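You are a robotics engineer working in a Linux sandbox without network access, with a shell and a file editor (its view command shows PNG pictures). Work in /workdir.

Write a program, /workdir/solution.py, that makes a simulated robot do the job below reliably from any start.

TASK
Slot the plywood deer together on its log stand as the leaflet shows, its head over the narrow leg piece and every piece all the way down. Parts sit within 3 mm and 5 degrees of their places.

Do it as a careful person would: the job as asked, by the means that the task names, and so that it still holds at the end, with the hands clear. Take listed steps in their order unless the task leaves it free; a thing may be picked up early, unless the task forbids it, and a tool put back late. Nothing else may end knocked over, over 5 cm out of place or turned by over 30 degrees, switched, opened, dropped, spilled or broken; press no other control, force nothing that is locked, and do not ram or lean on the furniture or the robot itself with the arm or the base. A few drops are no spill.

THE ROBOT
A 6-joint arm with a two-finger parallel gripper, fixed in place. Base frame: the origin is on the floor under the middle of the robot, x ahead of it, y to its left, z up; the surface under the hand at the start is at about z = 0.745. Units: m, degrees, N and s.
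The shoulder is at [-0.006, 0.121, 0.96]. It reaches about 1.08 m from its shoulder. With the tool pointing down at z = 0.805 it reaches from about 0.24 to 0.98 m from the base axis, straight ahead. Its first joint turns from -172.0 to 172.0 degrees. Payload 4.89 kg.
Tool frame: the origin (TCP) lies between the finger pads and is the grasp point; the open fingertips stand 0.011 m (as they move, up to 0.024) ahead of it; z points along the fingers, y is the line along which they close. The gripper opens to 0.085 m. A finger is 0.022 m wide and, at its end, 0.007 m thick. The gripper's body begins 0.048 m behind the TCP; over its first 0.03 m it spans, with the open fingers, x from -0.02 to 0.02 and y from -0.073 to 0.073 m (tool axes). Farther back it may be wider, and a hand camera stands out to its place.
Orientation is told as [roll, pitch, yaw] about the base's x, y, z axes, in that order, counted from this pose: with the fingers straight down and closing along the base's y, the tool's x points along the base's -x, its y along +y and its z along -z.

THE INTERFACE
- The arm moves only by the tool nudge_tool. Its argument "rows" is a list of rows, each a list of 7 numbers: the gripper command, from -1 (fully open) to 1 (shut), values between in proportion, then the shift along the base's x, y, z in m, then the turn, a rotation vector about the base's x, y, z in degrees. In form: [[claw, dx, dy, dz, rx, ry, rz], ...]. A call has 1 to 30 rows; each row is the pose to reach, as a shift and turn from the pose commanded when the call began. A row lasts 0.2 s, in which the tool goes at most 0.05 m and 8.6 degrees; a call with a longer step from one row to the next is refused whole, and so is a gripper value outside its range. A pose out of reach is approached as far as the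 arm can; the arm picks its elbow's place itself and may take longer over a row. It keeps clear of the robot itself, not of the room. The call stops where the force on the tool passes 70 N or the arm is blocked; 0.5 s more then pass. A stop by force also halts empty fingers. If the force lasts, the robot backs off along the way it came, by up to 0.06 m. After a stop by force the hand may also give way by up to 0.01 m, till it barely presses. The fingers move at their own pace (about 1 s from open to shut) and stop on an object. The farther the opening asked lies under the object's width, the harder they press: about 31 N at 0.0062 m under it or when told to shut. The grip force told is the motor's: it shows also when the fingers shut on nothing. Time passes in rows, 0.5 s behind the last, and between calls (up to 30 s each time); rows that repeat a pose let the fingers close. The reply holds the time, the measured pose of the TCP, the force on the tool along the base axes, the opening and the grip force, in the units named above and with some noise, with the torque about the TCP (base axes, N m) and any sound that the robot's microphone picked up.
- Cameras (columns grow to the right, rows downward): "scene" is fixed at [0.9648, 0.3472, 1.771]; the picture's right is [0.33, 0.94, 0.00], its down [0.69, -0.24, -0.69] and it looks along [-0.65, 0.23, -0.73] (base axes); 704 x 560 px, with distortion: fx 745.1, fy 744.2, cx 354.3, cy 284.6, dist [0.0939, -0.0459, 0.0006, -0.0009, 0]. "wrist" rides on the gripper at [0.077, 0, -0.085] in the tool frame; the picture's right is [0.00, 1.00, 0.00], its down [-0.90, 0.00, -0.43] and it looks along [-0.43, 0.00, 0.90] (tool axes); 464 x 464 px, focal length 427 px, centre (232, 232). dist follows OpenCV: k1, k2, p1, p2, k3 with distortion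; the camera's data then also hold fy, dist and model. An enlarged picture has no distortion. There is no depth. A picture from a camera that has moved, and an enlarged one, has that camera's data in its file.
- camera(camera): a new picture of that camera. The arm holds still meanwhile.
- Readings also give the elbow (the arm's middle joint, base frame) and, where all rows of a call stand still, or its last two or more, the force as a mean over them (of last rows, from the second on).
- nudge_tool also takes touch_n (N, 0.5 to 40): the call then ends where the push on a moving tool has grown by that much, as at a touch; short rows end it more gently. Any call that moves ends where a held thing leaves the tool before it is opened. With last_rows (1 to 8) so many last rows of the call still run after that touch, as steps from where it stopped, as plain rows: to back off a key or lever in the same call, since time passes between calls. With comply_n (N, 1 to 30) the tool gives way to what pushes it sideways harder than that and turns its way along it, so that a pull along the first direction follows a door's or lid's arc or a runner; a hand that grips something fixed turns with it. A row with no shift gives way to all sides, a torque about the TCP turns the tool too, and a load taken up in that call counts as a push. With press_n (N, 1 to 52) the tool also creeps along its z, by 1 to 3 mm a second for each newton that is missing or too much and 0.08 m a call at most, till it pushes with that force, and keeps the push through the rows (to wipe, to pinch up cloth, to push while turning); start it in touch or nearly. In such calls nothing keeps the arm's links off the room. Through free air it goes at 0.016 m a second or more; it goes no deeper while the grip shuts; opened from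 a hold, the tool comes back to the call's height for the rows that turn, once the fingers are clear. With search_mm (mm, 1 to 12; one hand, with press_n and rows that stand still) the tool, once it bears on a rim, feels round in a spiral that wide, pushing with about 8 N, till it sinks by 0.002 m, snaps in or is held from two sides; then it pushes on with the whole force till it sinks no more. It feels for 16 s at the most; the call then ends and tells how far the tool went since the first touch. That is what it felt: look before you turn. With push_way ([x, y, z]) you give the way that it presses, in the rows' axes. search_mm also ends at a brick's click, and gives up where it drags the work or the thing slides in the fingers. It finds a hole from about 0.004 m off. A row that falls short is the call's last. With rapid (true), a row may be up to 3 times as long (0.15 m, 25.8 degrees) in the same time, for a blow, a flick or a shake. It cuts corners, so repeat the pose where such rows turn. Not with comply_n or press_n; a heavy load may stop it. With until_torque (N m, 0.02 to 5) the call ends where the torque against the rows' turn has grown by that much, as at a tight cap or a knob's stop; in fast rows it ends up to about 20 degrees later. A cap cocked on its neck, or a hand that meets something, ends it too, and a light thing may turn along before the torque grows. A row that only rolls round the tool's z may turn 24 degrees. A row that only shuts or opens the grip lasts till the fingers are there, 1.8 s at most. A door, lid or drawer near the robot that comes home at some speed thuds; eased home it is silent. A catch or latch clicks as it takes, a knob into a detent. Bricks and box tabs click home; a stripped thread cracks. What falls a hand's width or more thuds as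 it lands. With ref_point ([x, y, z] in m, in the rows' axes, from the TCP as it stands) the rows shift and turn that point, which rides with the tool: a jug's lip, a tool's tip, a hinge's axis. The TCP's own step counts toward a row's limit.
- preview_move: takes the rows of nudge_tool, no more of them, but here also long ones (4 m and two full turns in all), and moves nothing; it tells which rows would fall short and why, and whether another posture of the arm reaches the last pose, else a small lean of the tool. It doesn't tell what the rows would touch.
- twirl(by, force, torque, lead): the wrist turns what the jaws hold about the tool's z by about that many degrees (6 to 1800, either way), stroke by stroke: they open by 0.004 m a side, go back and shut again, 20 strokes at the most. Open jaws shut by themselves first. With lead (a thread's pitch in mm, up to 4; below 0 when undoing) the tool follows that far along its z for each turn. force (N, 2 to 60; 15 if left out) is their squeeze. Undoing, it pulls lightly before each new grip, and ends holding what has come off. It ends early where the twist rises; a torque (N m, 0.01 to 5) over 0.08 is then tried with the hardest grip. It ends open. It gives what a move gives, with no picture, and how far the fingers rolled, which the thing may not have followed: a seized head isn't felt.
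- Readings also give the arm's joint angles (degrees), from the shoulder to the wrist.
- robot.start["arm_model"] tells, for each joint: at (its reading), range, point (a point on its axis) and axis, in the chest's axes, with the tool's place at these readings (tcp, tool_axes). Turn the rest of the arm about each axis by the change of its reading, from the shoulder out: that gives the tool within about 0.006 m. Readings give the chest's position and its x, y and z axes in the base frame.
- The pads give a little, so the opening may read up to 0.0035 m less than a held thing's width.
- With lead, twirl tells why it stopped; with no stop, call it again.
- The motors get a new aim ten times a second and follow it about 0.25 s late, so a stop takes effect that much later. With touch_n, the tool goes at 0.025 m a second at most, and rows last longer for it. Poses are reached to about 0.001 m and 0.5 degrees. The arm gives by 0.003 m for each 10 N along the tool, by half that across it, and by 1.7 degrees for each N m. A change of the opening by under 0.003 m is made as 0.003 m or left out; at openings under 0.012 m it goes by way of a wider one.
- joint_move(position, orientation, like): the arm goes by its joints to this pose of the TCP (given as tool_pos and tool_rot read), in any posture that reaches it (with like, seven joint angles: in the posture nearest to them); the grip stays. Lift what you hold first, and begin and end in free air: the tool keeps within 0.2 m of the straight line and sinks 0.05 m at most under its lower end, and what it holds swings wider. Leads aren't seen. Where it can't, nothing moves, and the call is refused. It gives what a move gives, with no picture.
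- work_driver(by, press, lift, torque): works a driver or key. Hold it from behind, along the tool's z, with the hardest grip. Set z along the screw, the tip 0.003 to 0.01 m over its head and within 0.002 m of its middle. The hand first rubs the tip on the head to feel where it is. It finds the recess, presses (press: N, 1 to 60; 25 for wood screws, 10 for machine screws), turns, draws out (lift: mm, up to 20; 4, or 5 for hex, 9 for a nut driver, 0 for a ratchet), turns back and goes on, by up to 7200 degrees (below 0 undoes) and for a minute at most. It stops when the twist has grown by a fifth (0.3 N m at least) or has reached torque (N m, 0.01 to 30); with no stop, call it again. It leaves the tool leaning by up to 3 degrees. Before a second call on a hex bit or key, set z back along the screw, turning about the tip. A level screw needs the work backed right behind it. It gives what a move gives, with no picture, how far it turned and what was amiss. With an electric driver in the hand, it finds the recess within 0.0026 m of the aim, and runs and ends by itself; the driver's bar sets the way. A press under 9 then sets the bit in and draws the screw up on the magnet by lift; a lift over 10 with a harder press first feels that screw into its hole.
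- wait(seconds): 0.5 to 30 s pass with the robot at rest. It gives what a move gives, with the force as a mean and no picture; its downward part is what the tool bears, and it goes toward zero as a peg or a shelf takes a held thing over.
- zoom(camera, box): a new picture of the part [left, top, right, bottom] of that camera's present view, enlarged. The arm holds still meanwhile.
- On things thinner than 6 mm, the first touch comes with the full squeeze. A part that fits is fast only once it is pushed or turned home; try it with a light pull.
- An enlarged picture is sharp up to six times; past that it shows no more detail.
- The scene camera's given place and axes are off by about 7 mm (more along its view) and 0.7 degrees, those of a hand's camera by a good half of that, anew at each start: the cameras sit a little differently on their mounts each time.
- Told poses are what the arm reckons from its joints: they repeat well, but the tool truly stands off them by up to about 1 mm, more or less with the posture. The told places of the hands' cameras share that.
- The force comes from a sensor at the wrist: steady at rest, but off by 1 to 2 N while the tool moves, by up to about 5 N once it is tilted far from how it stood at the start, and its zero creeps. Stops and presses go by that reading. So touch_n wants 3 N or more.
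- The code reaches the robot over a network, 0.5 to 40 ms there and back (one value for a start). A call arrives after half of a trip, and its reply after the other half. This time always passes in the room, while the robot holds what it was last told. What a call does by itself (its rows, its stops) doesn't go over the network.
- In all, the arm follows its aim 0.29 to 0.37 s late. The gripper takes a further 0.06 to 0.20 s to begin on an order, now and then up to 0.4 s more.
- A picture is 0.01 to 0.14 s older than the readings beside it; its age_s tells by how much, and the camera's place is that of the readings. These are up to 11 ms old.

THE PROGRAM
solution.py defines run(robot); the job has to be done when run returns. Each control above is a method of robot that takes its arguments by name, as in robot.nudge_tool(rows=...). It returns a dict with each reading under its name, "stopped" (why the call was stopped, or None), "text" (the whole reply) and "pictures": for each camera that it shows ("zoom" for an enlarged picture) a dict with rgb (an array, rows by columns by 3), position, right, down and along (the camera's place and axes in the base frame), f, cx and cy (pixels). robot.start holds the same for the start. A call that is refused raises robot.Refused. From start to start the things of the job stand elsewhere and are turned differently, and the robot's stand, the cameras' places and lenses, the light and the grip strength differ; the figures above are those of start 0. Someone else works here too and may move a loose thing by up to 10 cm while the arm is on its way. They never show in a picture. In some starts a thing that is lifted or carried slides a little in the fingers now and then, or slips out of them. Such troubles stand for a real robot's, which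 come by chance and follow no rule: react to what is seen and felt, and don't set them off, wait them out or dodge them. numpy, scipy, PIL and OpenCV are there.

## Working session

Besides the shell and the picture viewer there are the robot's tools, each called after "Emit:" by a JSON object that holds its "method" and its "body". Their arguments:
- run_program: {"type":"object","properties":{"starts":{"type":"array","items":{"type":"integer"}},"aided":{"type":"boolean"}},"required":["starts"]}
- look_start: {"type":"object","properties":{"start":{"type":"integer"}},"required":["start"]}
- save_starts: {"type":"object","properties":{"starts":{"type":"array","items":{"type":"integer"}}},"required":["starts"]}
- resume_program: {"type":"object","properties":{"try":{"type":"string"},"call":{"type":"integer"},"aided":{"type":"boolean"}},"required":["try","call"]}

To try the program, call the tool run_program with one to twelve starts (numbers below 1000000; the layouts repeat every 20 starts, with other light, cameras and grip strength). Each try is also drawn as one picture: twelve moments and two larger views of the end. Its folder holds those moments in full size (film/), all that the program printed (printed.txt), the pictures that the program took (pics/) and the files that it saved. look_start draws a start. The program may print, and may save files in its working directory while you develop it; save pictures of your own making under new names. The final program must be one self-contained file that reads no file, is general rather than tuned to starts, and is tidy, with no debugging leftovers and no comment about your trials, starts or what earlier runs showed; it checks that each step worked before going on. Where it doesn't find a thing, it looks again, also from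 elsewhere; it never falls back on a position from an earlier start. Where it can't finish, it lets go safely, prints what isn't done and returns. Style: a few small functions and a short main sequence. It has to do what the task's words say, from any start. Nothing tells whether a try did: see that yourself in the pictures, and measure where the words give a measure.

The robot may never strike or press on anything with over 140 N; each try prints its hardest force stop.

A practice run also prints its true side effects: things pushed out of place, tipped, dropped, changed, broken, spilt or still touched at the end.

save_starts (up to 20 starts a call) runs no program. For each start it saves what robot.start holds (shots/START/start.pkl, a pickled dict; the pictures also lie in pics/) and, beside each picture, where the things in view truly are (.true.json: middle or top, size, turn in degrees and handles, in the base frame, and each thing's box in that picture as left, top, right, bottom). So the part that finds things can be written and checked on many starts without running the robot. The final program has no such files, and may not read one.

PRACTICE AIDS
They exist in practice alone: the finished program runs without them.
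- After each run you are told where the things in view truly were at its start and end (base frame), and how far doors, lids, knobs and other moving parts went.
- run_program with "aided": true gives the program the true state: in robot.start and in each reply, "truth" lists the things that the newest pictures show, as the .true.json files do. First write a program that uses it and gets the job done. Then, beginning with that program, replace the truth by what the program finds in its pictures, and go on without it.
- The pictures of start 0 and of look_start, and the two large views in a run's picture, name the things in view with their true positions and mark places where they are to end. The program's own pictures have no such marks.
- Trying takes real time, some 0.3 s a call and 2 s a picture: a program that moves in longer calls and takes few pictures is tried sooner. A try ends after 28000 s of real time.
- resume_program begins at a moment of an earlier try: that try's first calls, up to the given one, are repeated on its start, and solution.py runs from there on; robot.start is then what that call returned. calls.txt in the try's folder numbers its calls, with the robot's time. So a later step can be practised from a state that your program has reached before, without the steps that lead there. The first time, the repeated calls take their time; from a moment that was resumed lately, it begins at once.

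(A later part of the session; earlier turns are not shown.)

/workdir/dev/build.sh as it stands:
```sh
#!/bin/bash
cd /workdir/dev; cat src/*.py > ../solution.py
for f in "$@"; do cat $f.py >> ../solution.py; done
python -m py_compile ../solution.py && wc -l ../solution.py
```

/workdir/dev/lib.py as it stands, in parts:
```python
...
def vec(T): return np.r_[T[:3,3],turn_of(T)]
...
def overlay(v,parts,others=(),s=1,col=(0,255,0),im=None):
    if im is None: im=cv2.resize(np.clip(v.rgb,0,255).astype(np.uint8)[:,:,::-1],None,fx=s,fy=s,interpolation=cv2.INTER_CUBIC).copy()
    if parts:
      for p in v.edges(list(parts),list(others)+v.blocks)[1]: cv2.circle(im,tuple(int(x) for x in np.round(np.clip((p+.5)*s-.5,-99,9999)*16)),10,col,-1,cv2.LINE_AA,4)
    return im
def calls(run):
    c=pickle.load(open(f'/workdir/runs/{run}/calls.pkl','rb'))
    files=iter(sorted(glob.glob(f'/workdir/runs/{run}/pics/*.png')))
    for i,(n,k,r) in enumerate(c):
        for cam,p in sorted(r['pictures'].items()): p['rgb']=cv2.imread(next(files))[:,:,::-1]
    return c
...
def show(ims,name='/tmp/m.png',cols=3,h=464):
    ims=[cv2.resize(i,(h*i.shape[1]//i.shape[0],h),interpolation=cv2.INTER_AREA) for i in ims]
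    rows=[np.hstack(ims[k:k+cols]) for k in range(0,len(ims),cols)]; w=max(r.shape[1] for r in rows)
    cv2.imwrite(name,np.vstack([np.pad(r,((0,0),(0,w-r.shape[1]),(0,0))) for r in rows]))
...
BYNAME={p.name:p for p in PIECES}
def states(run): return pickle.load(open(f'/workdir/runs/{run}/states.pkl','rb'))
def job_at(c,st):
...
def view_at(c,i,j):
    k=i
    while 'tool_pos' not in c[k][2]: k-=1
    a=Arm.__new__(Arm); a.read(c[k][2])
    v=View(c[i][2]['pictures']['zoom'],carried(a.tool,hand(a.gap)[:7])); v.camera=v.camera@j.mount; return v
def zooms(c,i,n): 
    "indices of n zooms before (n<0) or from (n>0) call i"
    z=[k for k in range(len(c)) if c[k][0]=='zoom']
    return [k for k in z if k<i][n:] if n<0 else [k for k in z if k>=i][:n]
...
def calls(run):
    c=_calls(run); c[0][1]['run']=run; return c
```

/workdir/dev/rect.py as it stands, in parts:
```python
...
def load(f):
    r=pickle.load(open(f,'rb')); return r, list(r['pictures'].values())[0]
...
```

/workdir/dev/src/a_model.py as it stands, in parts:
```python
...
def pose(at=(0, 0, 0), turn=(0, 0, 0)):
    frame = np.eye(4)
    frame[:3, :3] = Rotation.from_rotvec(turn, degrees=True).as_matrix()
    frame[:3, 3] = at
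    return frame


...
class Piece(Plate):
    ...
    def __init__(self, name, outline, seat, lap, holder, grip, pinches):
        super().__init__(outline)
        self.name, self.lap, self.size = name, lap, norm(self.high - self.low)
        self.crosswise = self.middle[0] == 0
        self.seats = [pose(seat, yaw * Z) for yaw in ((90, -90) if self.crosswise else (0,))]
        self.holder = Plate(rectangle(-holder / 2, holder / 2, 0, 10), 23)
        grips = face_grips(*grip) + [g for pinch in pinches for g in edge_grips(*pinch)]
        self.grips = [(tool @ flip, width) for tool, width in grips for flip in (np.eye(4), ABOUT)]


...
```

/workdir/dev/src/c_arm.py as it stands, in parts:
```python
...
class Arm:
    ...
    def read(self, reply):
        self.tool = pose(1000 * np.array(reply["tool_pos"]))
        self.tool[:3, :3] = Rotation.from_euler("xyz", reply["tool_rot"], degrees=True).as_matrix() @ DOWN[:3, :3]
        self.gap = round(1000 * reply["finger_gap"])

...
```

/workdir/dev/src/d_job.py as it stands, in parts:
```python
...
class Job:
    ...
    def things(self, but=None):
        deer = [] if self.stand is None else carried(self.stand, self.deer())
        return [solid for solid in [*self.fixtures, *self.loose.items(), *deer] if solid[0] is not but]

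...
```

```bash
cd /workdir; cat dev/src/d_job.py
```

```text
# ---------------------------------------------------------------- the job

SURE, SEEN, POOR = 0.55, 0.4, 0.28
HEADROOM = 88
EYE = np.eye(4)
ON_BOARD, FREE = (4, 4, 0.5, 0.01, 0.01, 3), (4, 4, 3, 4, 4, 4)


def resting(piece, turn, spot):
    """The piece turned like that, its middle over the spot and its lowest corner level with it."""
    frame = pose(spot) @ turn @ pose(-piece.middle)
    return raised(frame, spot[2] - lowest([(piece, frame)]))


def all_turns(piece):
    """Every way in which the piece can be turned, to about 15 degrees."""
    for roll in range(0 if piece.crosswise else -90, 91, 15):
        yaws = np.linspace(0, 360, int(24 * np.cos(np.radians(roll))) + 1, endpoint=False)
        for yaw, pitch in product(yaws, range(0, 360, 15)):
            yield pose(turn=yaw * Z) @ pose(turn=roll * X) @ pose(turn=pitch * Y)


class Job:
    def __init__(self, robot):
        self.robot, self.arm = robot, Arm(robot)
        self.cameras = {name: View(picture) for name, picture in robot.start["pictures"].items()}
        self.lens, self.mount = inv(self.arm.tool) @ self.cameras["wrist"].camera, EYE
        self.board = self.stand = None
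        self.floor = BOARD_TOP
        self.fixtures = []  # the leaflet and the holders
        self.loose = {}     # piece: its frame
        self.fitted = {}    # piece: its frame in the stand's
        self.last_seen = {}  # piece: its frame when it was last loose or in the hand
        self.held = []      # the piece in the hand, with its frame in the tool's
        self.missed = []    # tool poses at which a grip failed

    # what stands where

    def deer(self):
        return [LOG, *self.fitted.items()]

    def things(self, but=None):
        deer = [] if self.stand is None else carried(self.stand, self.deer())
        return [solid for solid in [*self.fixtures, *self.loose.items(), *deer] if solid[0] is not but]

    def free(self, tool, solids, points, margin, floor=0):
        """Whether the arm reaches the pose with these solids clear of the points and of the board."""
        joints = self.arm.wrist_joints(tool)
        if joints is None or lowest(carried(tool, solids)) < self.floor + max(floor, margin):
            return False
        return norm(points - joints[:, None], axis=2).min() > 75 and not clashes(carried(tool, solids), points, margin)

    def travel(self, goal):
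        """Goes up, across and down by the lowest free way; tells whether there was one."""
        arm, points = self.arm, cloud_of(self.things())
        solids = hand(arm.gap) + self.held
        floor = HEADROOM * (norm((goal - arm.tool)[:2, 3]) > 30)
        if not self.free(goal, solids, points, 2):
            return False
        for up, down in sorted(product((0, 20, 40, 60, 80, 105, 130, 160, 200), repeat=2), key=sum):
            start, end = raised(arm.tool, up), raised(goal, down)
            if all(self.free(f, solids, points, 8, floor) for f in (start, end)) \
                    and all(self.free(f, solids, points, 8, floor) for f in arm.path(start, end, 25)) \
                    and all(self.free(f, solids, points, 2) for f in arm.path(end, goal, 20)):
                for frame in [start][:up] + [end] + [goal][:down]:
                    arm.move(frame, 30 if self.held else 40)
                return True
        return False

    # looking

    def snap(self, camera, target, radius):
        """An enlarged picture round the target."""
        wide, tool, solids = self.cameras[camera], self.arm.tool, hand(self.arm.gap)
        if camera == "wrist":
            wide.camera, solids = tool @ self.lens @ self.mount, solids[:7]
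        half = np.clip(radius * wide.scale(target), wide.size.min() / 12, wide.size.min() / 2)
        middle = np.clip(wide.project(target), half, wide.size - half)
        reply = self.robot.zoom(camera=camera, box=np.rint([*middle - half, *middle + half]).astype(int).tolist())
        view = View(reply["pictures"]["zoom"], carried(tool, solids + self.held))
        if camera == "wrist":
            view.camera = view.camera @ self.mount
        return view

    def look(self, target, turn, distance, radius, lean=15):
        """A picture of the target from the hand, seen from the robot's side turned by about that angle."""
        for back, swing, tilt in product((0, 60), (0, 25, -25, 60, -60, 120), (lean, 0, 30, -15)):
            tool = pose(turn=(self.arm.bearing(target) + turn + swing) * Z) @ pose(turn=-tilt * Y) @ DOWN
            tool[:3, 3] = target - apply(tool @ self.lens, (distance + back) * Z)
            if self.travel(tool):
                return self.snap("wrist", target, radius)
        raise Trouble("there is no place to look from")

    def look_round(self, target, distance, radius, turns=(-32, 32), lean=15):
        """A picture from each of the turns, beginning at the end that is nearer to how the hand stands."""
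        spin = self.arm.coordinates(self.arm.tool)[6] - self.arm.bearing(target)
        order = 1 if abs(turns[0] - spin) < abs(turns[-1] - spin) else -1
        return [self.look(target, turn, distance, radius, lean) for turn in turns[::order]][::order]

    def spots(self, *first):
        """Where to look for something: these places first, then all over the board."""
        tiles = [(-215, 0), (215, 0), (0, 0), *product((-290, -100, 100, 290), (90, -110))]
        return [np.array([*spot[:2], self.floor]) for spot in [*first, *apply(self.board, np.insert(tiles, 2, 0, 1))]]

    def shifts(self, spot, reach, step, heights=(0,)):
        """Shifts from the spot that stay on this side of the leaflet, whose drawings look like the kit."""
        shifts = grid(spread(reach, step), spread(reach, step), heights)
        return shifts[apply(inv(self.board), spot + shifts)[:, 1] < BOARD_SIZE[1] / 2 + 15]

    def find_stand(self, near):
        """Finds the stand, with whatever is fitted to it."""
        for spot in self.spots(near):
            views = [self.look(spot + 20 * Z, 0, 360, 200, lean=0)]
            frames = [pose(spot, yaw * Z) for yaw in range(0, 360, 8)]
            frame, share = locate(self.deer(), frames, self.shifts(spot, 140, 4), views, 4, ON_BOARD)
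            if share > SEEN:
                views = [self.look(apply(frame, 26 * Z), 0, 260, 75 + 25 * bool(self.fitted), lean=0)]
                frames = [frame @ pose(turn=yaw * Z) for yaw in (0, 180)]
                frame, share = locate(self.deer(), frames, grid(spread(12, 2), spread(12, 2), [0]), views, 3, (4, 4, 5, 0.01, 0.01, 3))
                if share > SURE:
                    self.stand = frame
                    return views
        raise Lost("the stand is nowhere in sight")

    def calibrate(self, views):
        """Finds how the hand's camera truly sits, and the stand with it, from pictures taken all round."""
        for turn, lean in ((35, 10), (85, 0), (-35, 15), (-85, -12)):
            views.append(self.look(apply(self.stand, 26 * Z), turn, 220, 60, lean))
            told, reaches = views[0].camera, (8, 5, 3, 1.5, 0.8, 0.4)
            stand, share = fit([LOG], self.stand, (6, 6, 4, 0.01, 0.01, 3), views, (), reaches, (4, 4, 4, 0.5, 0.5, 0.5))
            if share < SEEN:
                raise Trouble("the pictures of the stand do not agree")
            self.stand, self.mount = stand, self.mount @ inv(told) @ views[0].camera
        self.floor = self.stand[2, 3]

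    def watch_deer(self, *new):
        """Measures where the stand is now; gives the pictures, and whether they show it."""
        views = self.look_round(apply(self.stand, (42 + 12 * len(self.fitted)) * Z), 280, 110)
        frames = [self.stand @ pose(turn=yaw * Z) for yaw in spread(12, 4)]
        parts, shifts = self.deer() + list(new), grid(spread(30, 3), spread(30, 3), [0])
        guesses = [self.stand] + search(parts, frames, shifts, views, 3, count=2)
        stand, share = best_fit(parts, guesses, (3, 3, 0.1, 0.01, 0.01, 2), views)
        if share > POOR:
            self.stand = stand
        return views, share > POOR

    def note(self, piece, frame, views):
        """Measures the piece near that frame; notes and tells whether the pictures bear it out."""
        others = self.things() + [(piece.holder, frame)] * (piece not in self.last_seen)
        frame, share = fit([(piece, EYE)], frame, FREE, views, others, (6, 3, 1.5, 0.8, 0.4))
        if share > SURE:
            self.loose[piece] = frame
        return share > SURE

    def inspect(self, piece, frame):
        return self.note(piece, frame, self.look_round(apply(frame, piece.middle), 240, piece.size / 2 + 15))

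    def find_upright(self, piece, spot, views):
        frames = [resting(piece, pose(turn=yaw * Z), spot) for yaw in range(0, 180 if piece.crosswise else 360, 10)]
        frame, share = locate([(piece, EYE)], frames, self.shifts(spot, 150, 5), views, 5, FREE, self.things())
        return share > SEEN and self.inspect(piece, frame)

    def find_fallen(self, piece, spot):
        """Finds what is out of place near the spot, looks at that closely, and tries the piece on it in every way."""
        turns, points = np.array([-75, 0, 75]), spot + self.shifts(spot, 170, 5, np.arange(-5, 140, 5))
        views = self.look_round(spot + 20 * Z, 380, 220, turns, lean=0)
        strays = np.array([view.strays(self.things(), points, piece.size / 4) for view in views])
        best = np.sort(strays, 0)[1:].prod(0).argmax()
        if np.median(strays[:, best]) < 0.02:
            return False
        turns = np.delete(turns, strays[:, best].argmin())
        views, step = self.look_round(points[best], 260, piece.size / 2 + 30, turns, lean=0), piece.size / 25 + 2
        frames = [pose(points[best]) @ turn @ pose(-piece.middle) for turn in all_turns(piece)]
        shifts = step * grid(*[spread(5, 1)] * 3)
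        frame, _ = locate([(piece, EYE)], frames, shifts, views, step, FREE, self.things(), count=30)
        return self.note(piece, frame, views)

    def survey(self):
        """Looks over the board until it has seen all the pieces standing."""
        missing = PIECES
        for spot in self.spots():
            views = self.look_round(spot + 20 * Z, 380, 220)
            missing = [piece for piece in missing if not self.find_upright(piece, spot, views)]
            if not missing:
                return

    def take_stock(self):
        self.board, blob = find_board(self.snap("scene", self.arm.tool[:3, 3], 5000), self.arm.shoulder)
        self.fixtures, self.loose = carried(self.board, [LEAFLET]), {}
        self.arm.unfold()
        self.calibrate(self.find_stand(blob))
        self.survey()
        self.fixtures += [(piece.holder, frame) for piece, frame in self.loose.items()]
        self.last_seen = {piece: self.loose.get(piece, raised(self.board, 50)) for piece in PIECES}

    # planning

    def seats(self, piece):
        """The piece's places: the antlers and the tail follow the body as it truly sits."""
        follow = self.fitted[BODY] @ inv(BODY.seats[0]) if piece in (ANTLERS, TAIL) else EYE
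        return [self.stand @ follow @ seat for seat in piece.seats]

    def rests(self, piece, points):
        """Free places on the board, ranked: upright, on a side edge, upside down, flat with the top to the robot."""
        spots = apply(self.board, grid(spread(300, 50), spread(100, 50), [0]))
        room = np.array([norm(points[:, :2] - spot[:2], axis=1).min() for spot in spots]) - piece.size / 2
        spots = spots[np.argsort(-np.minimum(room, 25) + 0.02 * np.abs(norm(spots - self.arm.shoulder, axis=1) - 680))[:8]]
        standing = [[pose(turn=yaw * Z) @ pose(turn=pitch * Y) for yaw in (90, -90, 45, -45, 135, -135, 0, 180) for pitch in pitches]
                    for pitches in ([0], [90, -90] * piece.crosswise, [180] * piece.crosswise)]
        flat = [pose(turn=(yaw - roll) * Z) @ pose(turn=roll * X) for roll in (90, -90) for yaw in (0, 30, -30)]
        for rank, turns in enumerate([*standing, flat], 1):
            for spot, turn in product(spots, turns):
                yield rank, resting(piece, pose(turn=self.arm.bearing(spot) * Z) @ turn, (*spot[:2], self.floor))

    def usable(self, tool, width, points):
        """Whether the open hand can come to this pose along its fingers, and be lifted from it."""
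        opened = hand(min(width + 14, FULL_OPENING))
        return all(self.free(tool @ pose(-back * Z), opened, points, 0.3) for back in (0, 15, 30, 50)) \
            and self.arm.wrist_joints(raised(tool, max(40, self.floor + HEADROOM + 70 - tool[2, 3]))) is not None

    def destination(self, piece, grip, width, goals):
        """The first of the (rank, frame) goals that this grip serves, as (cost, frame)."""
        points, served = cloud_of(self.things(piece)), []
        for rank, goal in goals:
            if served and rank:
                break
            tool = goal @ grip
            if (not rank or not clashes([(piece, goal)], points, 8)) and self.usable(tool, width, points):
                away = self.stand[:3, 0] + unit((tool[:3, 3] - self.arm.shoulder) * (1, 1, 0))
                served.append((100 * rank + 10 * tool[2, 2] + 0.1 * tool[:3, 0] @ away, goal))
        return min(served, key=lambda way: way[0], default=(np.inf, None))

    def goals(self, piece, seated=True):
        return [(0, seat) for seat in self.seats(piece)] * seated + list(self.rests(piece, cloud_of(self.things(piece))))

    def choose_grip(self, piece):
        points, goals = cloud_of(self.things()), self.goals(piece)
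        grips = [(grip, width) for grip, width in piece.grips if self.usable(self.loose[piece] @ grip, width, points)
                 and not any(close(self.loose[piece] @ grip, tool, 4, 8) for tool in self.missed)]
        for choice in (goals[:len(piece.seats)], goals):
            costs = [self.destination(piece, grip, width, choice)[0] + 20 * (width > 6) for grip, width in grips]
            if min(costs, default=np.inf) < np.inf:
                return grips[np.argmin(np.round(costs, 2))]
        return None, None

    def ways_out(self, piece):
        """Shifts along the board that take the piece away from the things beside it, the best first."""
        own, points = cloud_of([(piece, self.loose[piece])]), cloud_of(self.things(piece))
        beside = KDTree(points[points[:, 2] > own[:, 2].min() + 1])
        ways = [apply(pose(turn=angle * Z), 70 * X) for angle in range(0, 360, 20)]
        ways = [way for way in ways if np.all(np.abs(apply(inv(self.board), own + way)[:, :2]) < BOARD_SIZE / 2 + 10)]
        return sorted(ways, key=lambda way: -np.prod([min(beside.query(own + k * way)[0].min(), 30) for k in (0.15, 0.3, 0.6, 1)]))

    def choose_drag(self, piece):
        """A pose in which the shut fingers rest on the piece, and a shift that they can make from there."""
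        own, points = cloud_of([(piece, self.loose[piece])]), cloud_of(self.things(piece))
        spots = own[np.argsort(norm(own - own.mean(0), axis=1))[:len(own) // 2:8]]
        for way, spot, yaw, aside in product(self.ways_out(piece)[:4], spots, range(-90, 90, 15), (0, 9, -9)):
            top = own[norm((own - spot)[:, :2], axis=1) < 12, 2].max() + fingertip(0)
            tool = pose((*spot[:2], top), (self.arm.bearing(spot) + yaw) * Z) @ pose(aside * X) @ DOWN
            if all(self.free(pose(shift) @ tool, hand(0), points, 1.5) for shift in (0 * Z, 30 * Z, *np.linspace(0, way, 6))):
                return tool, way
        raise Trouble("there is no way to grip it")

    # handling

    def drag(self, piece):
        """Draws a piece that is hemmed in out into the open, under the fingertips."""
        arm, (tool, way) = self.arm, self.choose_drag(piece)
        arm.jaws(0)
        if not self.travel(raised(tool, 25)):
            raise Trouble("there is no free way to it")
        del self.loose[piece]
        arm.feel(raised(tool, -8))
        arm.move(pose(way - Z) @ arm.tool, 6)
        arm.move(raised(arm.tool, 40), 15)

    def pick(self, piece, grip, width):
        arm = self.arm
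        arm.jaws(width + 14)
        back = max(30, np.max(-apply(inv(grip), piece.hull)[:, 2]) + 34) if width == 6 else 40
        self.missed.append(self.loose[piece] @ grip)
        if not self.travel(self.loose[piece] @ grip @ pose(-back * Z)):
            raise Trouble("there is no free way to it")
        frame = self.loose[piece]
        view = self.snap("wrist", apply(frame, piece.middle), piece.size / 2 + 10)
        spot = pose(apply(frame, piece.middle))
        now, share = fit(carried(inv(spot), [(piece, frame)]), spot, (1, 1, 0.1, 0.2, 0.2, 1), [view], self.things(piece), (2, 1, 0.5))
        if share < SEEN or not close(now, spot, 2.5, 3):
            del self.loose[piece]
            raise Trouble("it is no longer where it was")
        frame = self.loose[piece] = now @ inv(spot) @ frame
        arm.move(frame @ grip @ pose(-(back - 8) * Z))
        arm.feel(frame @ grip)
        if not close(arm.tool, frame @ grip, 2, 3):
            del self.loose[piece]
            raise Trouble("the fingers met something")
        arm.jaws(0)
        del self.loose[piece]
        if not width - 3.5 < arm.gap < width + 2:
            raise Trouble("the fingers did not close on it")
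        hold = inv(arm.tool) @ frame
        hold = pose((hold - inv(grip))[:3, 3] * (1, 0, 1)) @ inv(grip)
        arm.holding, self.held = arm.gap, [(piece, hold)]
        self.missed.pop()

    def push_home(self):
        """Straightens a piece that is askew in its slots and pushes it down: wedged, it would lift the deer."""
        (piece, hold), arm = self.held[0], self.arm
        for seat in self.seats(piece):
            if close(arm.tool @ hold, seat, piece.lap - 2, 30):
                arm.feel(raised(seat @ inv(hold), -1))
                return close(arm.tool @ hold, seat, 3, 3)
        return False

    def side_view(self, target):
        """A picture from the fixed camera, its place corrected by the deer that it shows; none if that is hidden."""
        view, slack = self.snap("scene", (target + apply(self.stand, 26 * Z)) / 2, 100), (10, 10, 10, 0.7, 0.7, 0.7)
        guesses = search(self.deer(), [self.stand], grid(spread(45, 3), spread(45, 3), [0]), [view], 3, 4, view.blocks)
        seen, share = best_fit(self.deer(), guesses, slack, [view])
        view.camera = self.stand @ inv(seen) @ view.camera
        return [view] if share > SURE else []

    def measure_hold(self, seated):
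        """Measures the deer and the piece in the hand, which may have slid, from the hand and from the side."""
        (piece, hold), tool = self.held[0], self.arm.tool
        foot = apply(tool @ hold, piece.middle * (1, 1, 0.3))
        views = [self.snap("wrist", foot, piece.size / 3 + 45)]
        if seated:
            stand, share = fit(self.deer(), self.stand, (2, 2, 0.1, 0.01, 0.01, 1), views)
            if share < SEEN:
                self.find_stand(self.stand[:3, 3])
                return
            self.stand = stand
            views += self.side_view(foot)
        for view in views:
            view.blocks.pop()
        pads, play = tool @ pose(12 * Z), 0.3 if self.arm.holding < 8 else 2
        parts = [(piece, inv(pads) @ tool @ hold)]
        kept, kept_share = fit(parts, pads, (0.3, 0.4, 0.3, play, 0.2, play), views, self.things(), (1.5, 0.8, 0.5))
        frames = [kept @ pose(turn=angle * Y) for angle in spread(27, 3)]
        shifts = grid(spread(6, 2), [0], np.arange(-2, 21, 2)) @ pads[:3, :3].T
        guesses = search(parts, frames, shifts, views, 2, others=views[0].blocks)
        slid, share = best_fit(parts, guesses, (3, 0.3, 3, play, 4, play), views, self.things(), (2, 1, 0.5))
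        if max(share, kept_share) < POOR:
            raise Trouble("it no longer sits well in the fingers")
        self.held = [(piece, inv(tool) @ (slid if share > kept_share + 0.25 / len(views) ** 2 else kept) @ parts[0][1])]

    def aim(self, seated):
        """Where the held piece is to go, whether that is its seat, and the tool's pose there."""
        piece, hold = self.held[0]
        cost, goal = self.destination(piece, inv(hold), self.arm.holding, self.goals(piece, seated))
        if goal is None:
            raise Trouble("there is nowhere to put it")
        return goal, bool(cost < 50), goal @ inv(hold)

    def line_up(self, seated):
        """Brings the piece over its goal, and corrects until a new measurement agrees."""
        piece = self.held[0][0]
        goal, seated, tool = self.aim(seated)
        for _ in range(4):
            hover = raised(tool, piece.lap * seated + 22)
            if close(hover, self.arm.tool, 20, 15):
                self.arm.move(hover, 10)
            elif not self.travel(hover):
                raise Trouble("there is no free way to carry it")
            self.measure_hold(seated)
            before, (goal, seated, tool) = tool, self.aim(seated)
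            if close(before, tool, 2, 2):
                break
        return goal, seated, tool

    def put(self, piece):
        """Lowers the held piece into its seat, or onto the board to grip it anew; tells whether it is the seat."""
        arm = self.arm
        arm.move(raised(arm.tool, 16 if lowest(carried(arm.tool, self.held)) < self.floor + 5 else piece.lap + 4), 5)
        for attempt, nudge in enumerate([0 * X, 0 * X, 1.3 * X, -1.3 * X, 1.3 * Y, -1.3 * Y, 0 * X]):
            goal, seated, tool = self.line_up(seated=attempt < 6)
            tool = pose(goal[:3, :3] @ nudge * seated) @ tool
            arm.move(raised(tool, piece.lap * seated + 12), 6)
            arm.feel(raised(tool, -1 if seated else -4))
            if seated and arm.tool[2, 3] - tool[2, 3] > 3:
                self.measure_hold(seated)
            if not seated or close(arm.tool @ self.held[0][1], goal, 4.5, 4):
                break
            arm.move(raised(arm.tool, piece.lap + 15 - (arm.tool - tool)[2, 3]), 6)
        return seated

    def let_go(self):
        """Opens the fingers a little and draws them back."""
        arm = self.arm
        for piece, hold in self.held:
            self.last_seen[piece] = arm.tool @ hold
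        self.held = []
        arm.jaws(arm.gap + 14)
        if arm.wrist_joints(arm.tool @ pose(-55 * Z)) is not None:
            arm.move(arm.tool @ pose(-55 * Z), 15)

    def free_hand(self):
        """After a trouble: lowers what the hand still holds until something bears it, and lets go."""
        arm = self.arm
        with suppress(Trouble):
            if arm.holding:
                arm.feel(raised(arm.tool, self.floor - lowest(carried(arm.tool, self.held))))
        with suppress(Trouble):
            self.let_go()

    def check(self, new):
        """Measures the deer with the new piece in it; what is not in its seat does not count as fitted."""
        own = inv(self.stand) @ self.last_seen[new]
        views, there = self.watch_deer((new, own))
        if not there:
            self.find_stand(self.stand[:3, 3])
            views, _ = self.watch_deer((new, own))
        self.fitted[new] = own
        for piece, own in list(self.fitted.items()):
            frame, share = fit([(piece, EYE)], self.stand @ own, [2] * 6, views, self.things(piece), (2, 1, 0.5))
            self.fitted[piece], self.last_seen[piece] = inv(self.stand) @ frame, frame
            if share < SEEN or not any(close(self.fitted[piece], seat, 2.2, 4) for seat in piece.seats):
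                del self.fitted[piece]

    def fit_in(self, piece):
        if piece not in self.loose:
            self.find_again(piece)
        frame = self.last_seen[piece] = self.loose[piece]
        if any(close(frame, seat, 2.2, 4) for seat in self.seats(piece)):
            del self.loose[piece]
            return self.check(piece)
        grip, width = self.choose_grip(piece)
        if grip is None:
            return self.drag(piece)
        self.pick(piece, grip, width)
        seated = self.push_home() or self.put(piece)
        self.let_go()
        if seated:
            self.check(piece)

    def find_again(self, piece):
        """Looks where the piece was if it cannot have fallen far, then below that place, then further afield."""
        frame = self.last_seen[piece]
        if norm((frame - self.stand)[:2, 3]) < 130:
            self.watch_deer()
        seat = min(self.seats(piece), key=lambda seat: norm(turn_of(seat @ inv(frame))))
        if norm((frame - seat)[:2, 3]) < 15:
            frame = seat
        if (frame is seat or lowest([(piece, frame)]) < self.floor + 30) and self.inspect(piece, frame):
            return
        if not any(self.find_fallen(piece, spot) for spot in self.spots(apply(frame, piece.middle))):
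            raise Lost(f"the {piece.name} is nowhere in sight")

    def todo(self):
        return [piece for piece in PIECES if piece not in self.fitted]

    def step(self):
        """Does the next thing; a trouble leaves the hand free for another go."""
        try:
            if self.last_seen:
                self.fit_in(self.todo()[0])
            else:
                self.take_stock()
        except (Trouble, self.robot.Refused) as trouble:
            print(f"{self.todo()[0].name}: {trouble}")
            self.free_hand()


def run(robot):
    job = Job(robot)
    try:
        for _ in range(20):
            job.step()
            if not job.todo():
                return
    except Lost as lost:
        print(lost)
        job.free_hand()
    print("Not fitted:", ", ".join(piece.name for piece in job.todo()))
```

```bash
cd /workdir; cat /tmp/a.py; echo ------; cat dev/drops.py; echo -----; cat dev/harness.py; echo ----; cat dev/lib.py; echo; cat dev/calls.py; ls runs | tail -30
```

```text
exec(open('/workdir/dev/lib.py').read())
T=pickle.load(open('/tmp/T.pkl','rb'))
for n,f in ((3,None),(15,pose((457.2,782.4,757.5),(72.7,-64.2,-64.1))),(12,pose((275,662,780),(0,0,-105)))):
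    s,i,name,at=T[n]; run=f'023_start{s}'; c=calls(run); st=[x for x in states(run) if x[0]==i and x[1]=='find_piece'][0]; j=job_at(c,st); piece=BYNAME[name]
    if f is None: f=resting(piece,pose(turn=-106*Z)@pose(turn=180*Y),np.array([148,568,j.floor]))
    j.loose[piece]=f; pts=cloud_of(j.things()); t=time.time()
    ok=[(k,(f@g)[:3,2].round(2)) for k,(g,w) in enumerate(piece.grips) if j.usable(f@g,w,pts)]
    print(n,ok,j.choose_grip(piece)[1])
    try: tool,way=j.choose_drag(piece); print('  drag',vec(tool),way,round(time.time()-t))
    except Trouble as e: print(e,round(time.time()-t))
------


# ======== dev: forced drops ========
_MAX = 520
_JOB, _PLAN, _send, _init = [], {}, Arm.send, Job.__init__
def _job_init(self, robot):
    _init(self, robot); _JOB.append(self)
    rng = np.random.default_rng(int(abs(self.cameras['scene'].rgb.sum())) % 2 ** 31)
    for k in rng.choice(5, 3, replace=False): _PLAN[PIECES[k]] = int(rng.integers(10, 40))
Job.__init__ = _job_init
def _drop_send(self, frames, **options):
    piece = _JOB[0].held[0][0] if _JOB and self.holding and _JOB[0].held else None
    if piece in _PLAN and not options:
        n = _PLAN[piece]; _PLAN[piece] -= len(frames)
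        if n < len(frames):
            del _PLAN[piece]
            rows = [[1 if k < n else 0.72, *(f - self.commanded)[:3, 3] / 1000, *turn_of(f @ inv(self.commanded))] for k, f in enumerate(frames[:n + 2])]
            self.read(self.robot.nudge_tool(rows=np.array(rows).tolist())); self.commanded, self.holding, self.gap = self.tool, 0, 0
            note('  DROP', piece.name, _v(self.tool))
            raise Trouble('drop')
    return _send(self, frames, **options)
Arm.send = _drop_send
-----


# ======== dev harness ========
import pickle as _pk, time as _tm, traceback as _tb, sys as _sys
_run, _fit, _LOG, _T, _MAX = run, fit, [], {}, 330
_W, _STATES = {}, []
def _v(T): return '(' + ' '.join(f'{x:.1f}' for x in np.r_[T[:3, 3], turn_of(T)]).replace('-0.0', '0').replace('.0 ', ' ') + ')'
def note(*a): _LOG.append(' '.join(str(x) for x in a))
class _Rec:
    def __init__(s, robot): s.r, s.start, s.Refused, s.calls = robot, robot.start, robot.Refused, [('start', {}, robot.start)]
    def __getattr__(s, name):
        def call(**kw):
            if len(s.calls) > _MAX: raise RuntimeError('too many calls')
            if name == 'nudge_tool': kw = _meddle(s, kw)
            t0 = _tm.time(); rep = getattr(s.r, name)(**kw); _W[name + kw.get('camera', '')] = round(_W.get(name + kw.get('camera', ''), 0) + _tm.time() - t0, 1); s.calls.append((name, kw, dict(rep)))
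            if rep.get('stopped') and 'as much as' not in rep['stopped']: note('  STOP', len(s.calls) - 1, rep['stopped'][:90])
            for t in rep.get('truth') or []: _T[t['name']] = t
            return rep
        return call
def _meddle(rec, kw): return kw
def _wrap(name):
    f = getattr(Job, name)
    def g(self, *a, **k):
        note(f'[{len(self.robot.calls)}]', name, *[x.name for x in a if isinstance(x, Piece)])
        if name in ('inspect', 'find_fallen', 'pick', 'put', 'drag'):
            def nm(q): return q.name if isinstance(q, Piece) else q
            _STATES.append((len(self.robot.calls), name, [nm(x) for x in a if not isinstance(x, list)][:2], dict(mount=self.mount, stand=self.stand, board=self.board, floor=self.floor, holders=[f for _, f in self.fixtures[1:]], **{w: {q.name: f for q, f in dict(getattr(self, w)).items()} for w in ('loose', 'fitted', 'held')})))
        return f(self, *a, **k)
    setattr(Job, name, g)
for _n in 'find_stand watch_deer calibrate inspect survey find_fallen push_home drag pick measure_hold put check find_again'.split(): _wrap(_n)
_grip = Job.choose_grip
def _choose(self, piece):
    g = _grip(self, piece); g[0] is not None and note('    grip', [k for k, x in enumerate(piece.grips) if x[0] is g[0]], g[1], _v(self.loose[piece] @ g[0])); return g
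Job.choose_grip = _choose
_free_hand = Job.free_hand
def _fh(self): note(f'[{len(self.robot.calls)}] TROUBLE', _sys.exc_info()[1]); _free_hand(self)
Job.free_hand = _fh
_last = []
def fit(parts, frame, slack, views, *a, **k):
    r = _fit(parts, frame, slack, views, *a, **k)
    key = (len(_LOG), (tuple(id(v) for v in views), tuple(slack)), tuple(id(p) for p, _ in parts))
    line = f"    fit {getattr(parts[-1][0], 'name', 'log')[:6]}x{len(parts)} v{len(views)} {r[1]:.2f} {_v(r[0] @ (parts[0][1] if len(parts) == 1 and parts[0] is not LOG else np.eye(4)))} d{_v(inv(frame) @ r[0])}"
    if _last and _last[0] == key:
        if r[1] > _last[1]: _LOG[-1] = line + '*'; _last[1] = r[1]
    else:
        _LOG.append(line); _last[:] = [(len(_LOG), key[1], key[2]), r[1]]
    return r
def run(robot):
    rec = _Rec(robot); t = _tm.process_time()
    try: _run(rec)
    except Exception: print(_tb.format_exc()[-330:])
    print('cpu', round(_tm.process_time() - t), 'calls', len(rec.calls)); note(_W)
    _pk.dump(_STATES, open('states.pkl', 'wb'))
    open('log.txt', 'w').write('\n'.join(_LOG) + '\n')
    if type(robot).__name__ != 'Replay': _pk.dump([(n, k, {**r, 'pictures': {c: {**p, 'rgb': None} for c, p in r.get('pictures', {}).items()}}) for n, k, r in rec.calls], open('calls.pkl', 'wb'))
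----
import glob,pickle,time,json,sys
exec(''.join(open(f).read() for f in sorted(glob.glob('/workdir/dev/src/*.py'))))
np.set_printoptions(precision=2,suppress=True,linewidth=170)
def vec(T): return np.r_[T[:3,3],turn_of(T)]
def lv(f,mount=np.eye(4)):
    r=pickle.load(open(f+'.pkl','rb')); v=View(list(r['pictures'].values())[0]); v.r=r; v.camera=v.camera@mount; return v
def overlay(v,parts,others=(),s=1,col=(0,255,0),im=None):
    if im is None: im=cv2.resize(np.clip(v.rgb,0,255).astype(np.uint8)[:,:,::-1],None,fx=s,fy=s,interpolation=cv2.INTER_CUBIC).copy()
    if parts:
      for p in v.edges(list(parts),list(others)+v.blocks)[1]: cv2.circle(im,tuple(int(x) for x in np.round(np.clip((p+.5)*s-.5,-99,9999)*16)),10,col,-1,cv2.LINE_AA,4)
    return im
def calls(run):
    c=pickle.load(open(f'/workdir/runs/{run}/calls.pkl','rb'))
    files=iter(sorted(glob.glob(f'/workdir/runs/{run}/pics/*.png')))
    for i,(n,k,r) in enumerate(c):
        for cam,p in sorted(r['pictures'].items()): p['rgb']=cv2.imread(next(files))[:,:,::-1]
    return c
class Stop(BaseException): pass
class Replay:
    replay=True; Refused=RuntimeError
    def __init__(s,c,until=10**9): s.c,s.i,s.start,s.until=c,0,c[0][2],until
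    def __getattr__(s,name):
        def call(**kw):
            s.i+=1
            if s.i>s.until or s.i>=len(s.c): raise Stop()
            assert s.c[s.i][0]==name,(s.i,name,s.c[s.i][0])
            return s.c[s.i][2]
        return call
def tool_at(c,i):
    while 'tool_pos' not in c[i][2]: i-=1
    a=Arm.__new__(Arm); a.read(c[i][2]); return a.tool
def show(ims,name='/tmp/m.png',cols=3,h=464):
    ims=[cv2.resize(i,(h*i.shape[1]//i.shape[0],h),interpolation=cv2.INTER_AREA) for i in ims]
    rows=[np.hstack(ims[k:k+cols]) for k in range(0,len(ims),cols)]; w=max(r.shape[1] for r in rows)
    cv2.imwrite(name,np.vstack([np.pad(r,((0,0),(0,w-r.shape[1]),(0,0))) for r in rows]))
def inl(v,parts,others=(),s=2,tol=0.32):
    im=overlay(v,[],s=s); pts,pix,ac,seen=v.trace(list(parts),list(others),0.4); p0=v.project(pts); e=np.sum((p0-pix)*ac,1)/v.scale(pts)
    for p,ee,ok in zip(p0,e,seen): cv2.circle(im,tuple(int(x) for x in np.round(((p+.5)*s-.5)*16)),12,(0,255,0) if ok and abs(ee)<tol else (0,255,255) if ok else (255,0,255),-1,cv2.LINE_AA,4)
    return im
BYNAME={p.name:p for p in PIECES}
def states(run): return pickle.load(open(f'/workdir/runs/{run}/states.pkl','rb'))
def job_at(c,st):
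    i,name,args,d=st
    j=Job(Replay(c)); j.mount,j.stand,j.board,j.floor=d['mount'],d['stand'],d['board'],d['floor']
    j.loose={BYNAME[k]:f for k,f in d['loose'].items()}; j.fitted={BYNAME[k]:f for k,f in d['fitted'].items()}; j.held=[(BYNAME[k],f) for k,f in d['held'].items()]
    first=[s for s in states(c[0][1]['run']) if s[1]=='pick'][0][3]['loose']
    j.fixtures=carried(j.board,[LEAFLET])+[(BYNAME[k].holder,f) for k,f in first.items()]
    k=i-1
    while 'tool_pos' not in c[k][2]: k-=1
    j.arm.read(c[k][2]); j.arm.commanded=j.arm.tool
    return j
def view_at(c,i,j):
    k=i
    while 'tool_pos' not in c[k][2]: k-=1
    a=Arm.__new__(Arm); a.read(c[k][2])
    v=View(c[i][2]['pictures']['zoom'],carried(a.tool,hand(a.gap)[:7])); v.camera=v.camera@j.mount; return v
def zooms(c,i,n): 
    "indices of n zooms before (n<0) or from (n>0) call i"
    z=[k for k in range(len(c)) if c[k][0]=='zoom']
    return [k for k in z if k<i][n:] if n<0 else [k for k in z if k>=i][:n]
_calls=calls
def calls(run):
    c=_calls(run); c[0][1]['run']=run; return c

import pickle,sys,numpy as np
c=pickle.load(open(f'/workdir/runs/{sys.argv[1]}/calls.pkl','rb'))
for i in range(int(sys.argv[2]),int(sys.argv[3])+1):
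    n,k,r=c[i]
    if n=='nudge_tool': print(i,len(k['rows']),np.round(np.array(k['rows'][-1])*[1,1e3,1e3,1e3,1,1,1],1).tolist(),'T' if 'touch_n' in k else '','->',np.round(np.array(r['tool_pos'])*1e3,1).tolist(),r['tool_rot'],r['ft_force'],round(r['finger_gap']*1e3,1),(r['stopped'] or '')[:20],[x[:60] for x in r if 'reach' in x or 'sound' in x])
    else: print(i,n,k)
017_start8
018_start8
019_start8
020_start8
021_start19
021_start2
021_start3
021_start4
022_start20
022_start21
022_start22
022_start25
022_start26
022_start27
022_start29
022_start30
022_start31
022_start32
022_start33
022_start34
023_start40
023_start41
023_start43
023_start44
023_start45
023_start48
023_start49
023_start52
023_start55
023_start56
```

```bash
cd /workdir; sed -i 's/self.crosswise = self.middle\[0\] == 0/self.crosswise = bool(self.middle[0] == 0)/' dev/src/a_model.py; cd dev; timeout 550 python /tmp/a.py
```

```text
3 [(27, array([ 0.09,  0.33, -0.94])), (29, array([-0.09, -0.33, -0.94]))] 6
  drag [151.02 567.65 838.47  14.29 179.43  -0.  ] [70.  0.  0.] 0
15 [] None
  drag [433.37 778.98 784.5  -30.32 177.43   0.  ] [ 53.62 -45.     0.  ] 0
12 [] None
there is no way to grip it 1
```

```bash
cd /workdir/dev; cat > /tmp/b.py <<'E'
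exec(open('/workdir/dev/lib.py').read())
T=pickle.load(open('/tmp/T.pkl','rb'))
s,i,name,at=T[12]; print(T[12]); run=f'023_start{s}'; c=calls(run); st=[x for x in states(run) if x[0]==i and x[1]=='find_piece'][0]; j=job_at(c,st); piece=BYNAME[name]
print(vec(j.stand), {p.name:vec(f) for p,f in j.fitted.items()})
f=pose((275,662,780),(0,0,-105)); print(vec(inv(j.stand)@f))
z=zooms(c,i,4)
show([overlay(view_at(c,k,j),[(piece,f)],j.things()) for k in z],cols=4,h=400)
E
python /tmp/b.py
```

```text
(48, 277, 'tail', array([282.79, 659.38, 783.9 ]))
[299.65 679.74 753.84   0.     0.    -0.26] {'narrow leg piece': array([34.4 ,  0.2 , 12.38, -0.07, -0.54, 89.73]), 'wide leg piece': array([-33.99,  -0.14,  12.14,   0.07,  -0.04,  90.01]), 'body': array([ 0.03,  0.27, 57.75,  0.15,  0.01, -0.08]), 'antlers': array([ 56.82,  -0.21, 111.29,   0.14,   0.22,  90.31])}
[ -24.57  -17.85   26.16    0.     -0.   -104.74]
```

View /tmp/m.png

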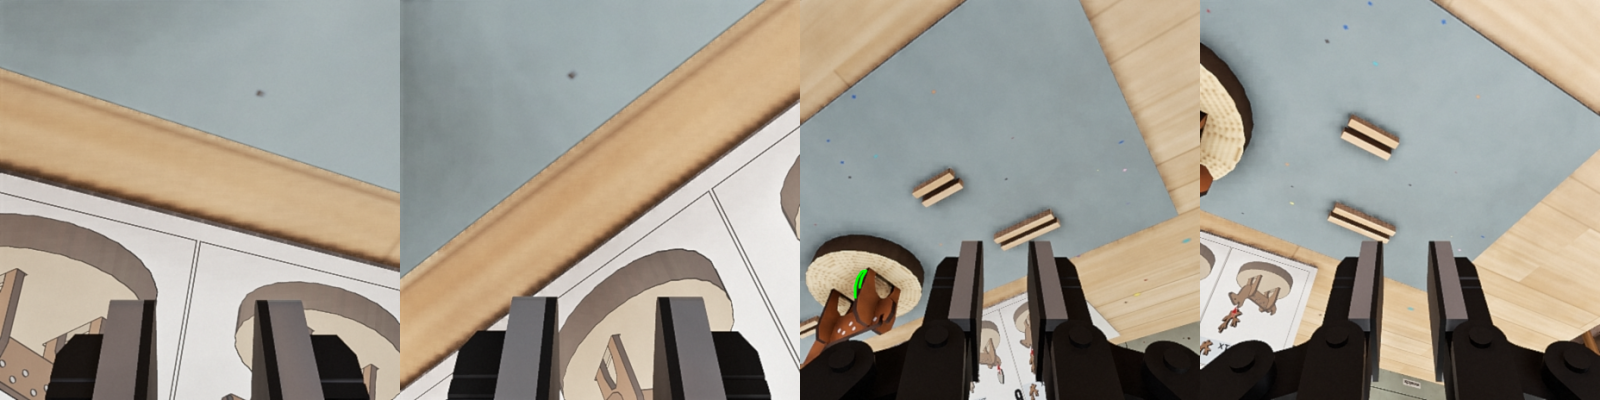

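```bash
cd /workdir; dev/build.sh harness drops
```

```text
1086 ../solution.py
```

Emit:
{"method": "run_program", "body": {"starts": [40,41,43,44,48,49,52,55]}}

```text
start 40: the program ran to its end; ended at 732 s after 240 calls; force stops 0; side effects: none; picture: runs/024_start40/film.png
truly, at the start (base frame, m): narrow leg piece middle [0.03, 0.665, 0.793], turned 0.0 degrees; wide leg piece middle [0.37, 0.77, 0.793], turned 0.0 degrees; deer body middle [0.0, 0.77, 0.791], turned 0.0 degrees; antler piece middle [0.435, 0.665, 0.784], turned 0.0 degrees; deer tail middle [0.34, 0.645, 0.773], turned 0.0 degrees
truly, at the end (base frame, m): wide leg piece middle [0.166, 0.73, 0.805], turned 90.0 degrees; antler piece middle [0.435, 0.665, 0.784], turned 0.0 degrees; deer tail middle [0.34, 0.645, 0.773], turned 0.0 degrees
narrow leg piece: drop
body: it slipped out of the fingers
the body is nowhere in sight
Not fitted: body, antlers, tail
cpu 275 calls 241

start 41: the program ran to its end; ended at 846 s after 346 calls; force stops 0; side effects: none; picture: runs/024_start41/film.png
truly, at the start (base frame, m): narrow leg piece middle [0.13, 0.665, 0.793], turned 0.0 degrees; wide leg piece middle [0.47, 0.77, 0.793], turned 0.0 degrees; deer body middle [0.1, 0.77, 0.791], turned 0.0 degrees; antler piece middle [0.535, 0.665, 0.784], turned 0.0 degrees; deer tail middle [0.44, 0.645, 0.773], turned 0.0 degrees; deer kit board middle [0.3, 0.695, 0.754], turned 0.0 degrees; slotted log stand middle [0.3, 0.729, 0.767], turned 0.0 degrees
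truly, at the end (base frame, m): narrow leg piece middle [0.334, 0.73, 0.805], turned 90.0 degrees; wide leg piece middle [0.266, 0.73, 0.805], turned 90.0 degrees; deer body middle [0.315, 0.73, 0.849], turned 0.0 degrees; antler piece middle [0.357, 0.73, 0.895], turned -90.0 degrees; deer tail middle [0.248, 0.73, 0.845], turned -90.0 degrees; slotted log stand middle [0.3, 0.729, 0.767], turned 0.0 degrees; deer kit board middle [0.3, 0.695, 0.754], turned 0.0 degrees; deer leaflet middle [0.377, 0.984, 0.878], turned 2.0 degrees
wide leg piece: drop
antlers: drop
antlers: the fingers did not close on it
antlers: it slipped out of the fingers
tail: drop
cpu 140 calls 347

start 43: the program ran to its end; ended at 715 s after 269 calls; force stops 0; side effects: none; picture: runs/024_start43/film.png
truly, at the start (base frame, m): narrow leg piece middle [0.18, 0.665, 0.793], turned 0.0 degrees; wide leg piece middle [0.52, 0.77, 0.793], turned 0.0 degrees; deer body middle [0.15, 0.77, 0.791], turned 0.0 degrees; antler piece middle [0.585, 0.665, 0.784], turned 0.0 degrees; deer tail middle [0.49, 0.645, 0.773], turned 0.0 degrees; deer kit board middle [0.35, 0.695, 0.754], turned 0.0 degrees; slotted log stand middle [0.35, 0.729, 0.767], turned 0.0 degrees
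truly, at the end (base frame, m): narrow leg piece middle [0.384, 0.73, 0.805], turned -90.0 degrees; wide leg piece middle [0.316, 0.73, 0.805], turned 90.0 degrees; deer body middle [0.365, 0.73, 0.849], turned 0.0 degrees; antler piece middle [0.391, 0.728, 0.844], turned 95.0 degrees; deer tail middle [0.49, 0.645, 0.773], turned 0.0 degrees; slotted log stand middle [0.35, 0.729, 0.767], turned 0.0 degrees; deer kit board middle [0.35, 0.695, 0.754], turned 0.0 degrees
wide leg piece: drop
antlers: drop
the antlers is nowhere in sight
Not fitted: antlers, tail
cpu 183 calls 270

start 44: the program ran to its end; ended at 659 s after 279 calls; force stops 0; side effects: none; picture: runs/024_start44/film.png
truly, at the start (base frame, m): narrow leg piece middle [0.03, 0.615, 0.793], turned 0.0 degrees; wide leg piece middle [0.37, 0.72, 0.793], turned 0.0 degrees; deer body middle [0.0, 0.72, 0.791], turned 0.0 degrees; antler piece middle [0.435, 0.615, 0.784], turned 0.0 degrees; deer tail middle [0.34, 0.595, 0.773], turned 0.0 degrees
truly, at the end (base frame, m): narrow leg piece middle [0.234, 0.68, 0.805], turned 90.0 degrees; wide leg piece middle [0.166, 0.68, 0.805], turned -90.0 degrees; deer body middle [0.214, 0.68, 0.849], turned 1.0 degrees; antler piece middle [0.257, 0.681, 0.895], turned 91.0 degrees; deer tail middle [0.148, 0.679, 0.844], turned -90.0 degrees; slotted log stand middle [0.2, 0.679, 0.767], turned 0.0 degrees; deer kit board middle [0.2, 0.645, 0.754], turned 0.0 degrees; deer leaflet middle [0.179, 0.942, 0.878], turned 1.0 degrees
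antlers: drop
antlers: it no longer sits well in the fingers
tail: drop
cpu 116 calls 280

start 48: the program ran to its end; ended at 599 s after 259 calls; force stops 0; side effects: none; picture: runs/024_start48/film.png
truly, at the start (base frame, m): narrow leg piece middle [0.13, 0.615, 0.793], turned 0.0 degrees; wide leg piece middle [0.47, 0.72, 0.793], turned 0.0 degrees; deer body middle [0.1, 0.72, 0.791], turned 0.0 degrees; antler piece middle [0.535, 0.615, 0.784], turned 0.0 degrees; deer tail middle [0.44, 0.595, 0.773], turned 0.0 degrees
truly, at the end (base frame, m): narrow leg piece middle [0.335, 0.68, 0.805], turned -90.0 degrees; wide leg piece middle [0.267, 0.68, 0.805], turned -90.0 degrees; deer body middle [0.315, 0.68, 0.849], turned 0.0 degrees; antler piece middle [0.358, 0.679, 0.895], turned 89.0 degrees; deer tail middle [0.44, 0.595, 0.773], turned 1.0 degrees; slotted log stand middle [0.301, 0.679, 0.767], turned 0.0 degrees; deer kit board middle [0.3, 0.645, 0.754], turned 0.0 degrees
antlers: drop
tail: drop
the tail is nowhere in sight
Not fitted: tail
cpu 109 calls 260

start 49: the program ran to its end; ended at 441 s after 169 calls; force stops 0; side effects: none; picture: runs/024_start49/film.png
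truly, at the start (base frame, m): narrow leg piece middle [0.23, 0.615, 0.793], turned 0.0 degrees; wide leg piece middle [0.57, 0.72, 0.793], turned 0.0 degrees; deer body middle [0.2, 0.72, 0.791], turned 0.0 degrees; antler piece middle [0.635, 0.615, 0.784], turned 0.0 degrees; deer tail middle [0.54, 0.595, 0.773], turned 0.0 degrees
truly, at the end (base frame, m): narrow leg piece middle [0.431, 0.786, 0.765], turned -36.0 degrees; wide leg piece middle [0.57, 0.72, 0.793], turned 0.0 degrees; deer body middle [0.2, 0.72, 0.791], turned 0.0 degrees; antler piece middle [0.635, 0.615, 0.784], turned 0.0 degrees; deer tail middle [0.54, 0.595, 0.773], turned 0.0 degrees
narrow leg piece: drop
the narrow leg piece is nowhere in sight
Not fitted: narrow leg piece, wide leg piece, body, antlers, tail
cpu 118 calls 170

start 52: the program ran to its end; ended at 867 s after 335 calls; force stops 0; side effects: none; picture: runs/024_start52/film.png
truly, at the start (base frame, m): narrow leg piece middle [0.13, 0.615, 0.793], turned 0.0 degrees; wide leg piece middle [0.47, 0.72, 0.793], turned 0.0 degrees; deer body middle [0.1, 0.72, 0.791], turned 0.0 degrees; antler piece middle [0.535, 0.615, 0.784], turned 0.0 degrees; deer tail middle [0.44, 0.595, 0.773], turned 0.0 degrees; slotted log stand middle [0.3, 0.679, 0.767], turned 0.0 degrees; deer kit board middle [0.3, 0.645, 0.754], turned 0.0 degrees; deer leaflet middle [0.23, 0.937, 0.878], turned 0.0 degrees
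truly, at the end (base frame, m): narrow leg piece middle [0.334, 0.68, 0.805], turned 90.0 degrees; wide leg piece middle [0.266, 0.68, 0.805], turned -90.0 degrees; deer body middle [0.315, 0.68, 0.849], turned 0.0 degrees; antler piece middle [0.332, 0.679, 0.847], turned 89.0 degrees; deer tail middle [0.44, 0.595, 0.773], turned 0.0 degrees
narrow leg piece: it slipped out of the fingers
narrow leg piece: drop
wide leg piece: it slipped out of the fingers
antlers: drop
the antlers is nowhere in sight
Not fitted: antlers, tail
cpu 213 calls 336

start 55: the program ran to its end; ended at 520 s after 230 calls; force stops 0; side effects: none; picture: runs/024_start55/film.png
truly, at the start (base frame, m): narrow leg piece middle [0.13, 0.715, 0.793], turned 0.0 degrees; wide leg piece middle [0.47, 0.82, 0.793], turned 0.0 degrees; deer body middle [0.1, 0.82, 0.791], turned 0.0 degrees; antler piece middle [0.535, 0.715, 0.784], turned 0.0 degrees; deer tail middle [0.44, 0.695, 0.773], turned 0.0 degrees
truly, at the end (base frame, m): narrow leg piece middle [0.334, 0.78, 0.805], turned 90.0 degrees; wide leg piece middle [0.266, 0.78, 0.805], turned 90.0 degrees; deer body middle [0.315, 0.78, 0.849], turned 0.0 degrees; antler piece middle [0.357, 0.78, 0.895], turned -90.0 degrees; deer tail middle [0.248, 0.779, 0.844], turned -90.0 degrees; slotted log stand middle [0.3, 0.779, 0.767], turned 0.0 degrees; deer kit board middle [0.3, 0.745, 0.754], turned 0.0 degrees; deer leaflet middle [0.336, 1.037, 0.878], turned -2.0 degrees
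wide leg piece: drop
body: drop
antlers: drop
cpu 88 calls 231
```

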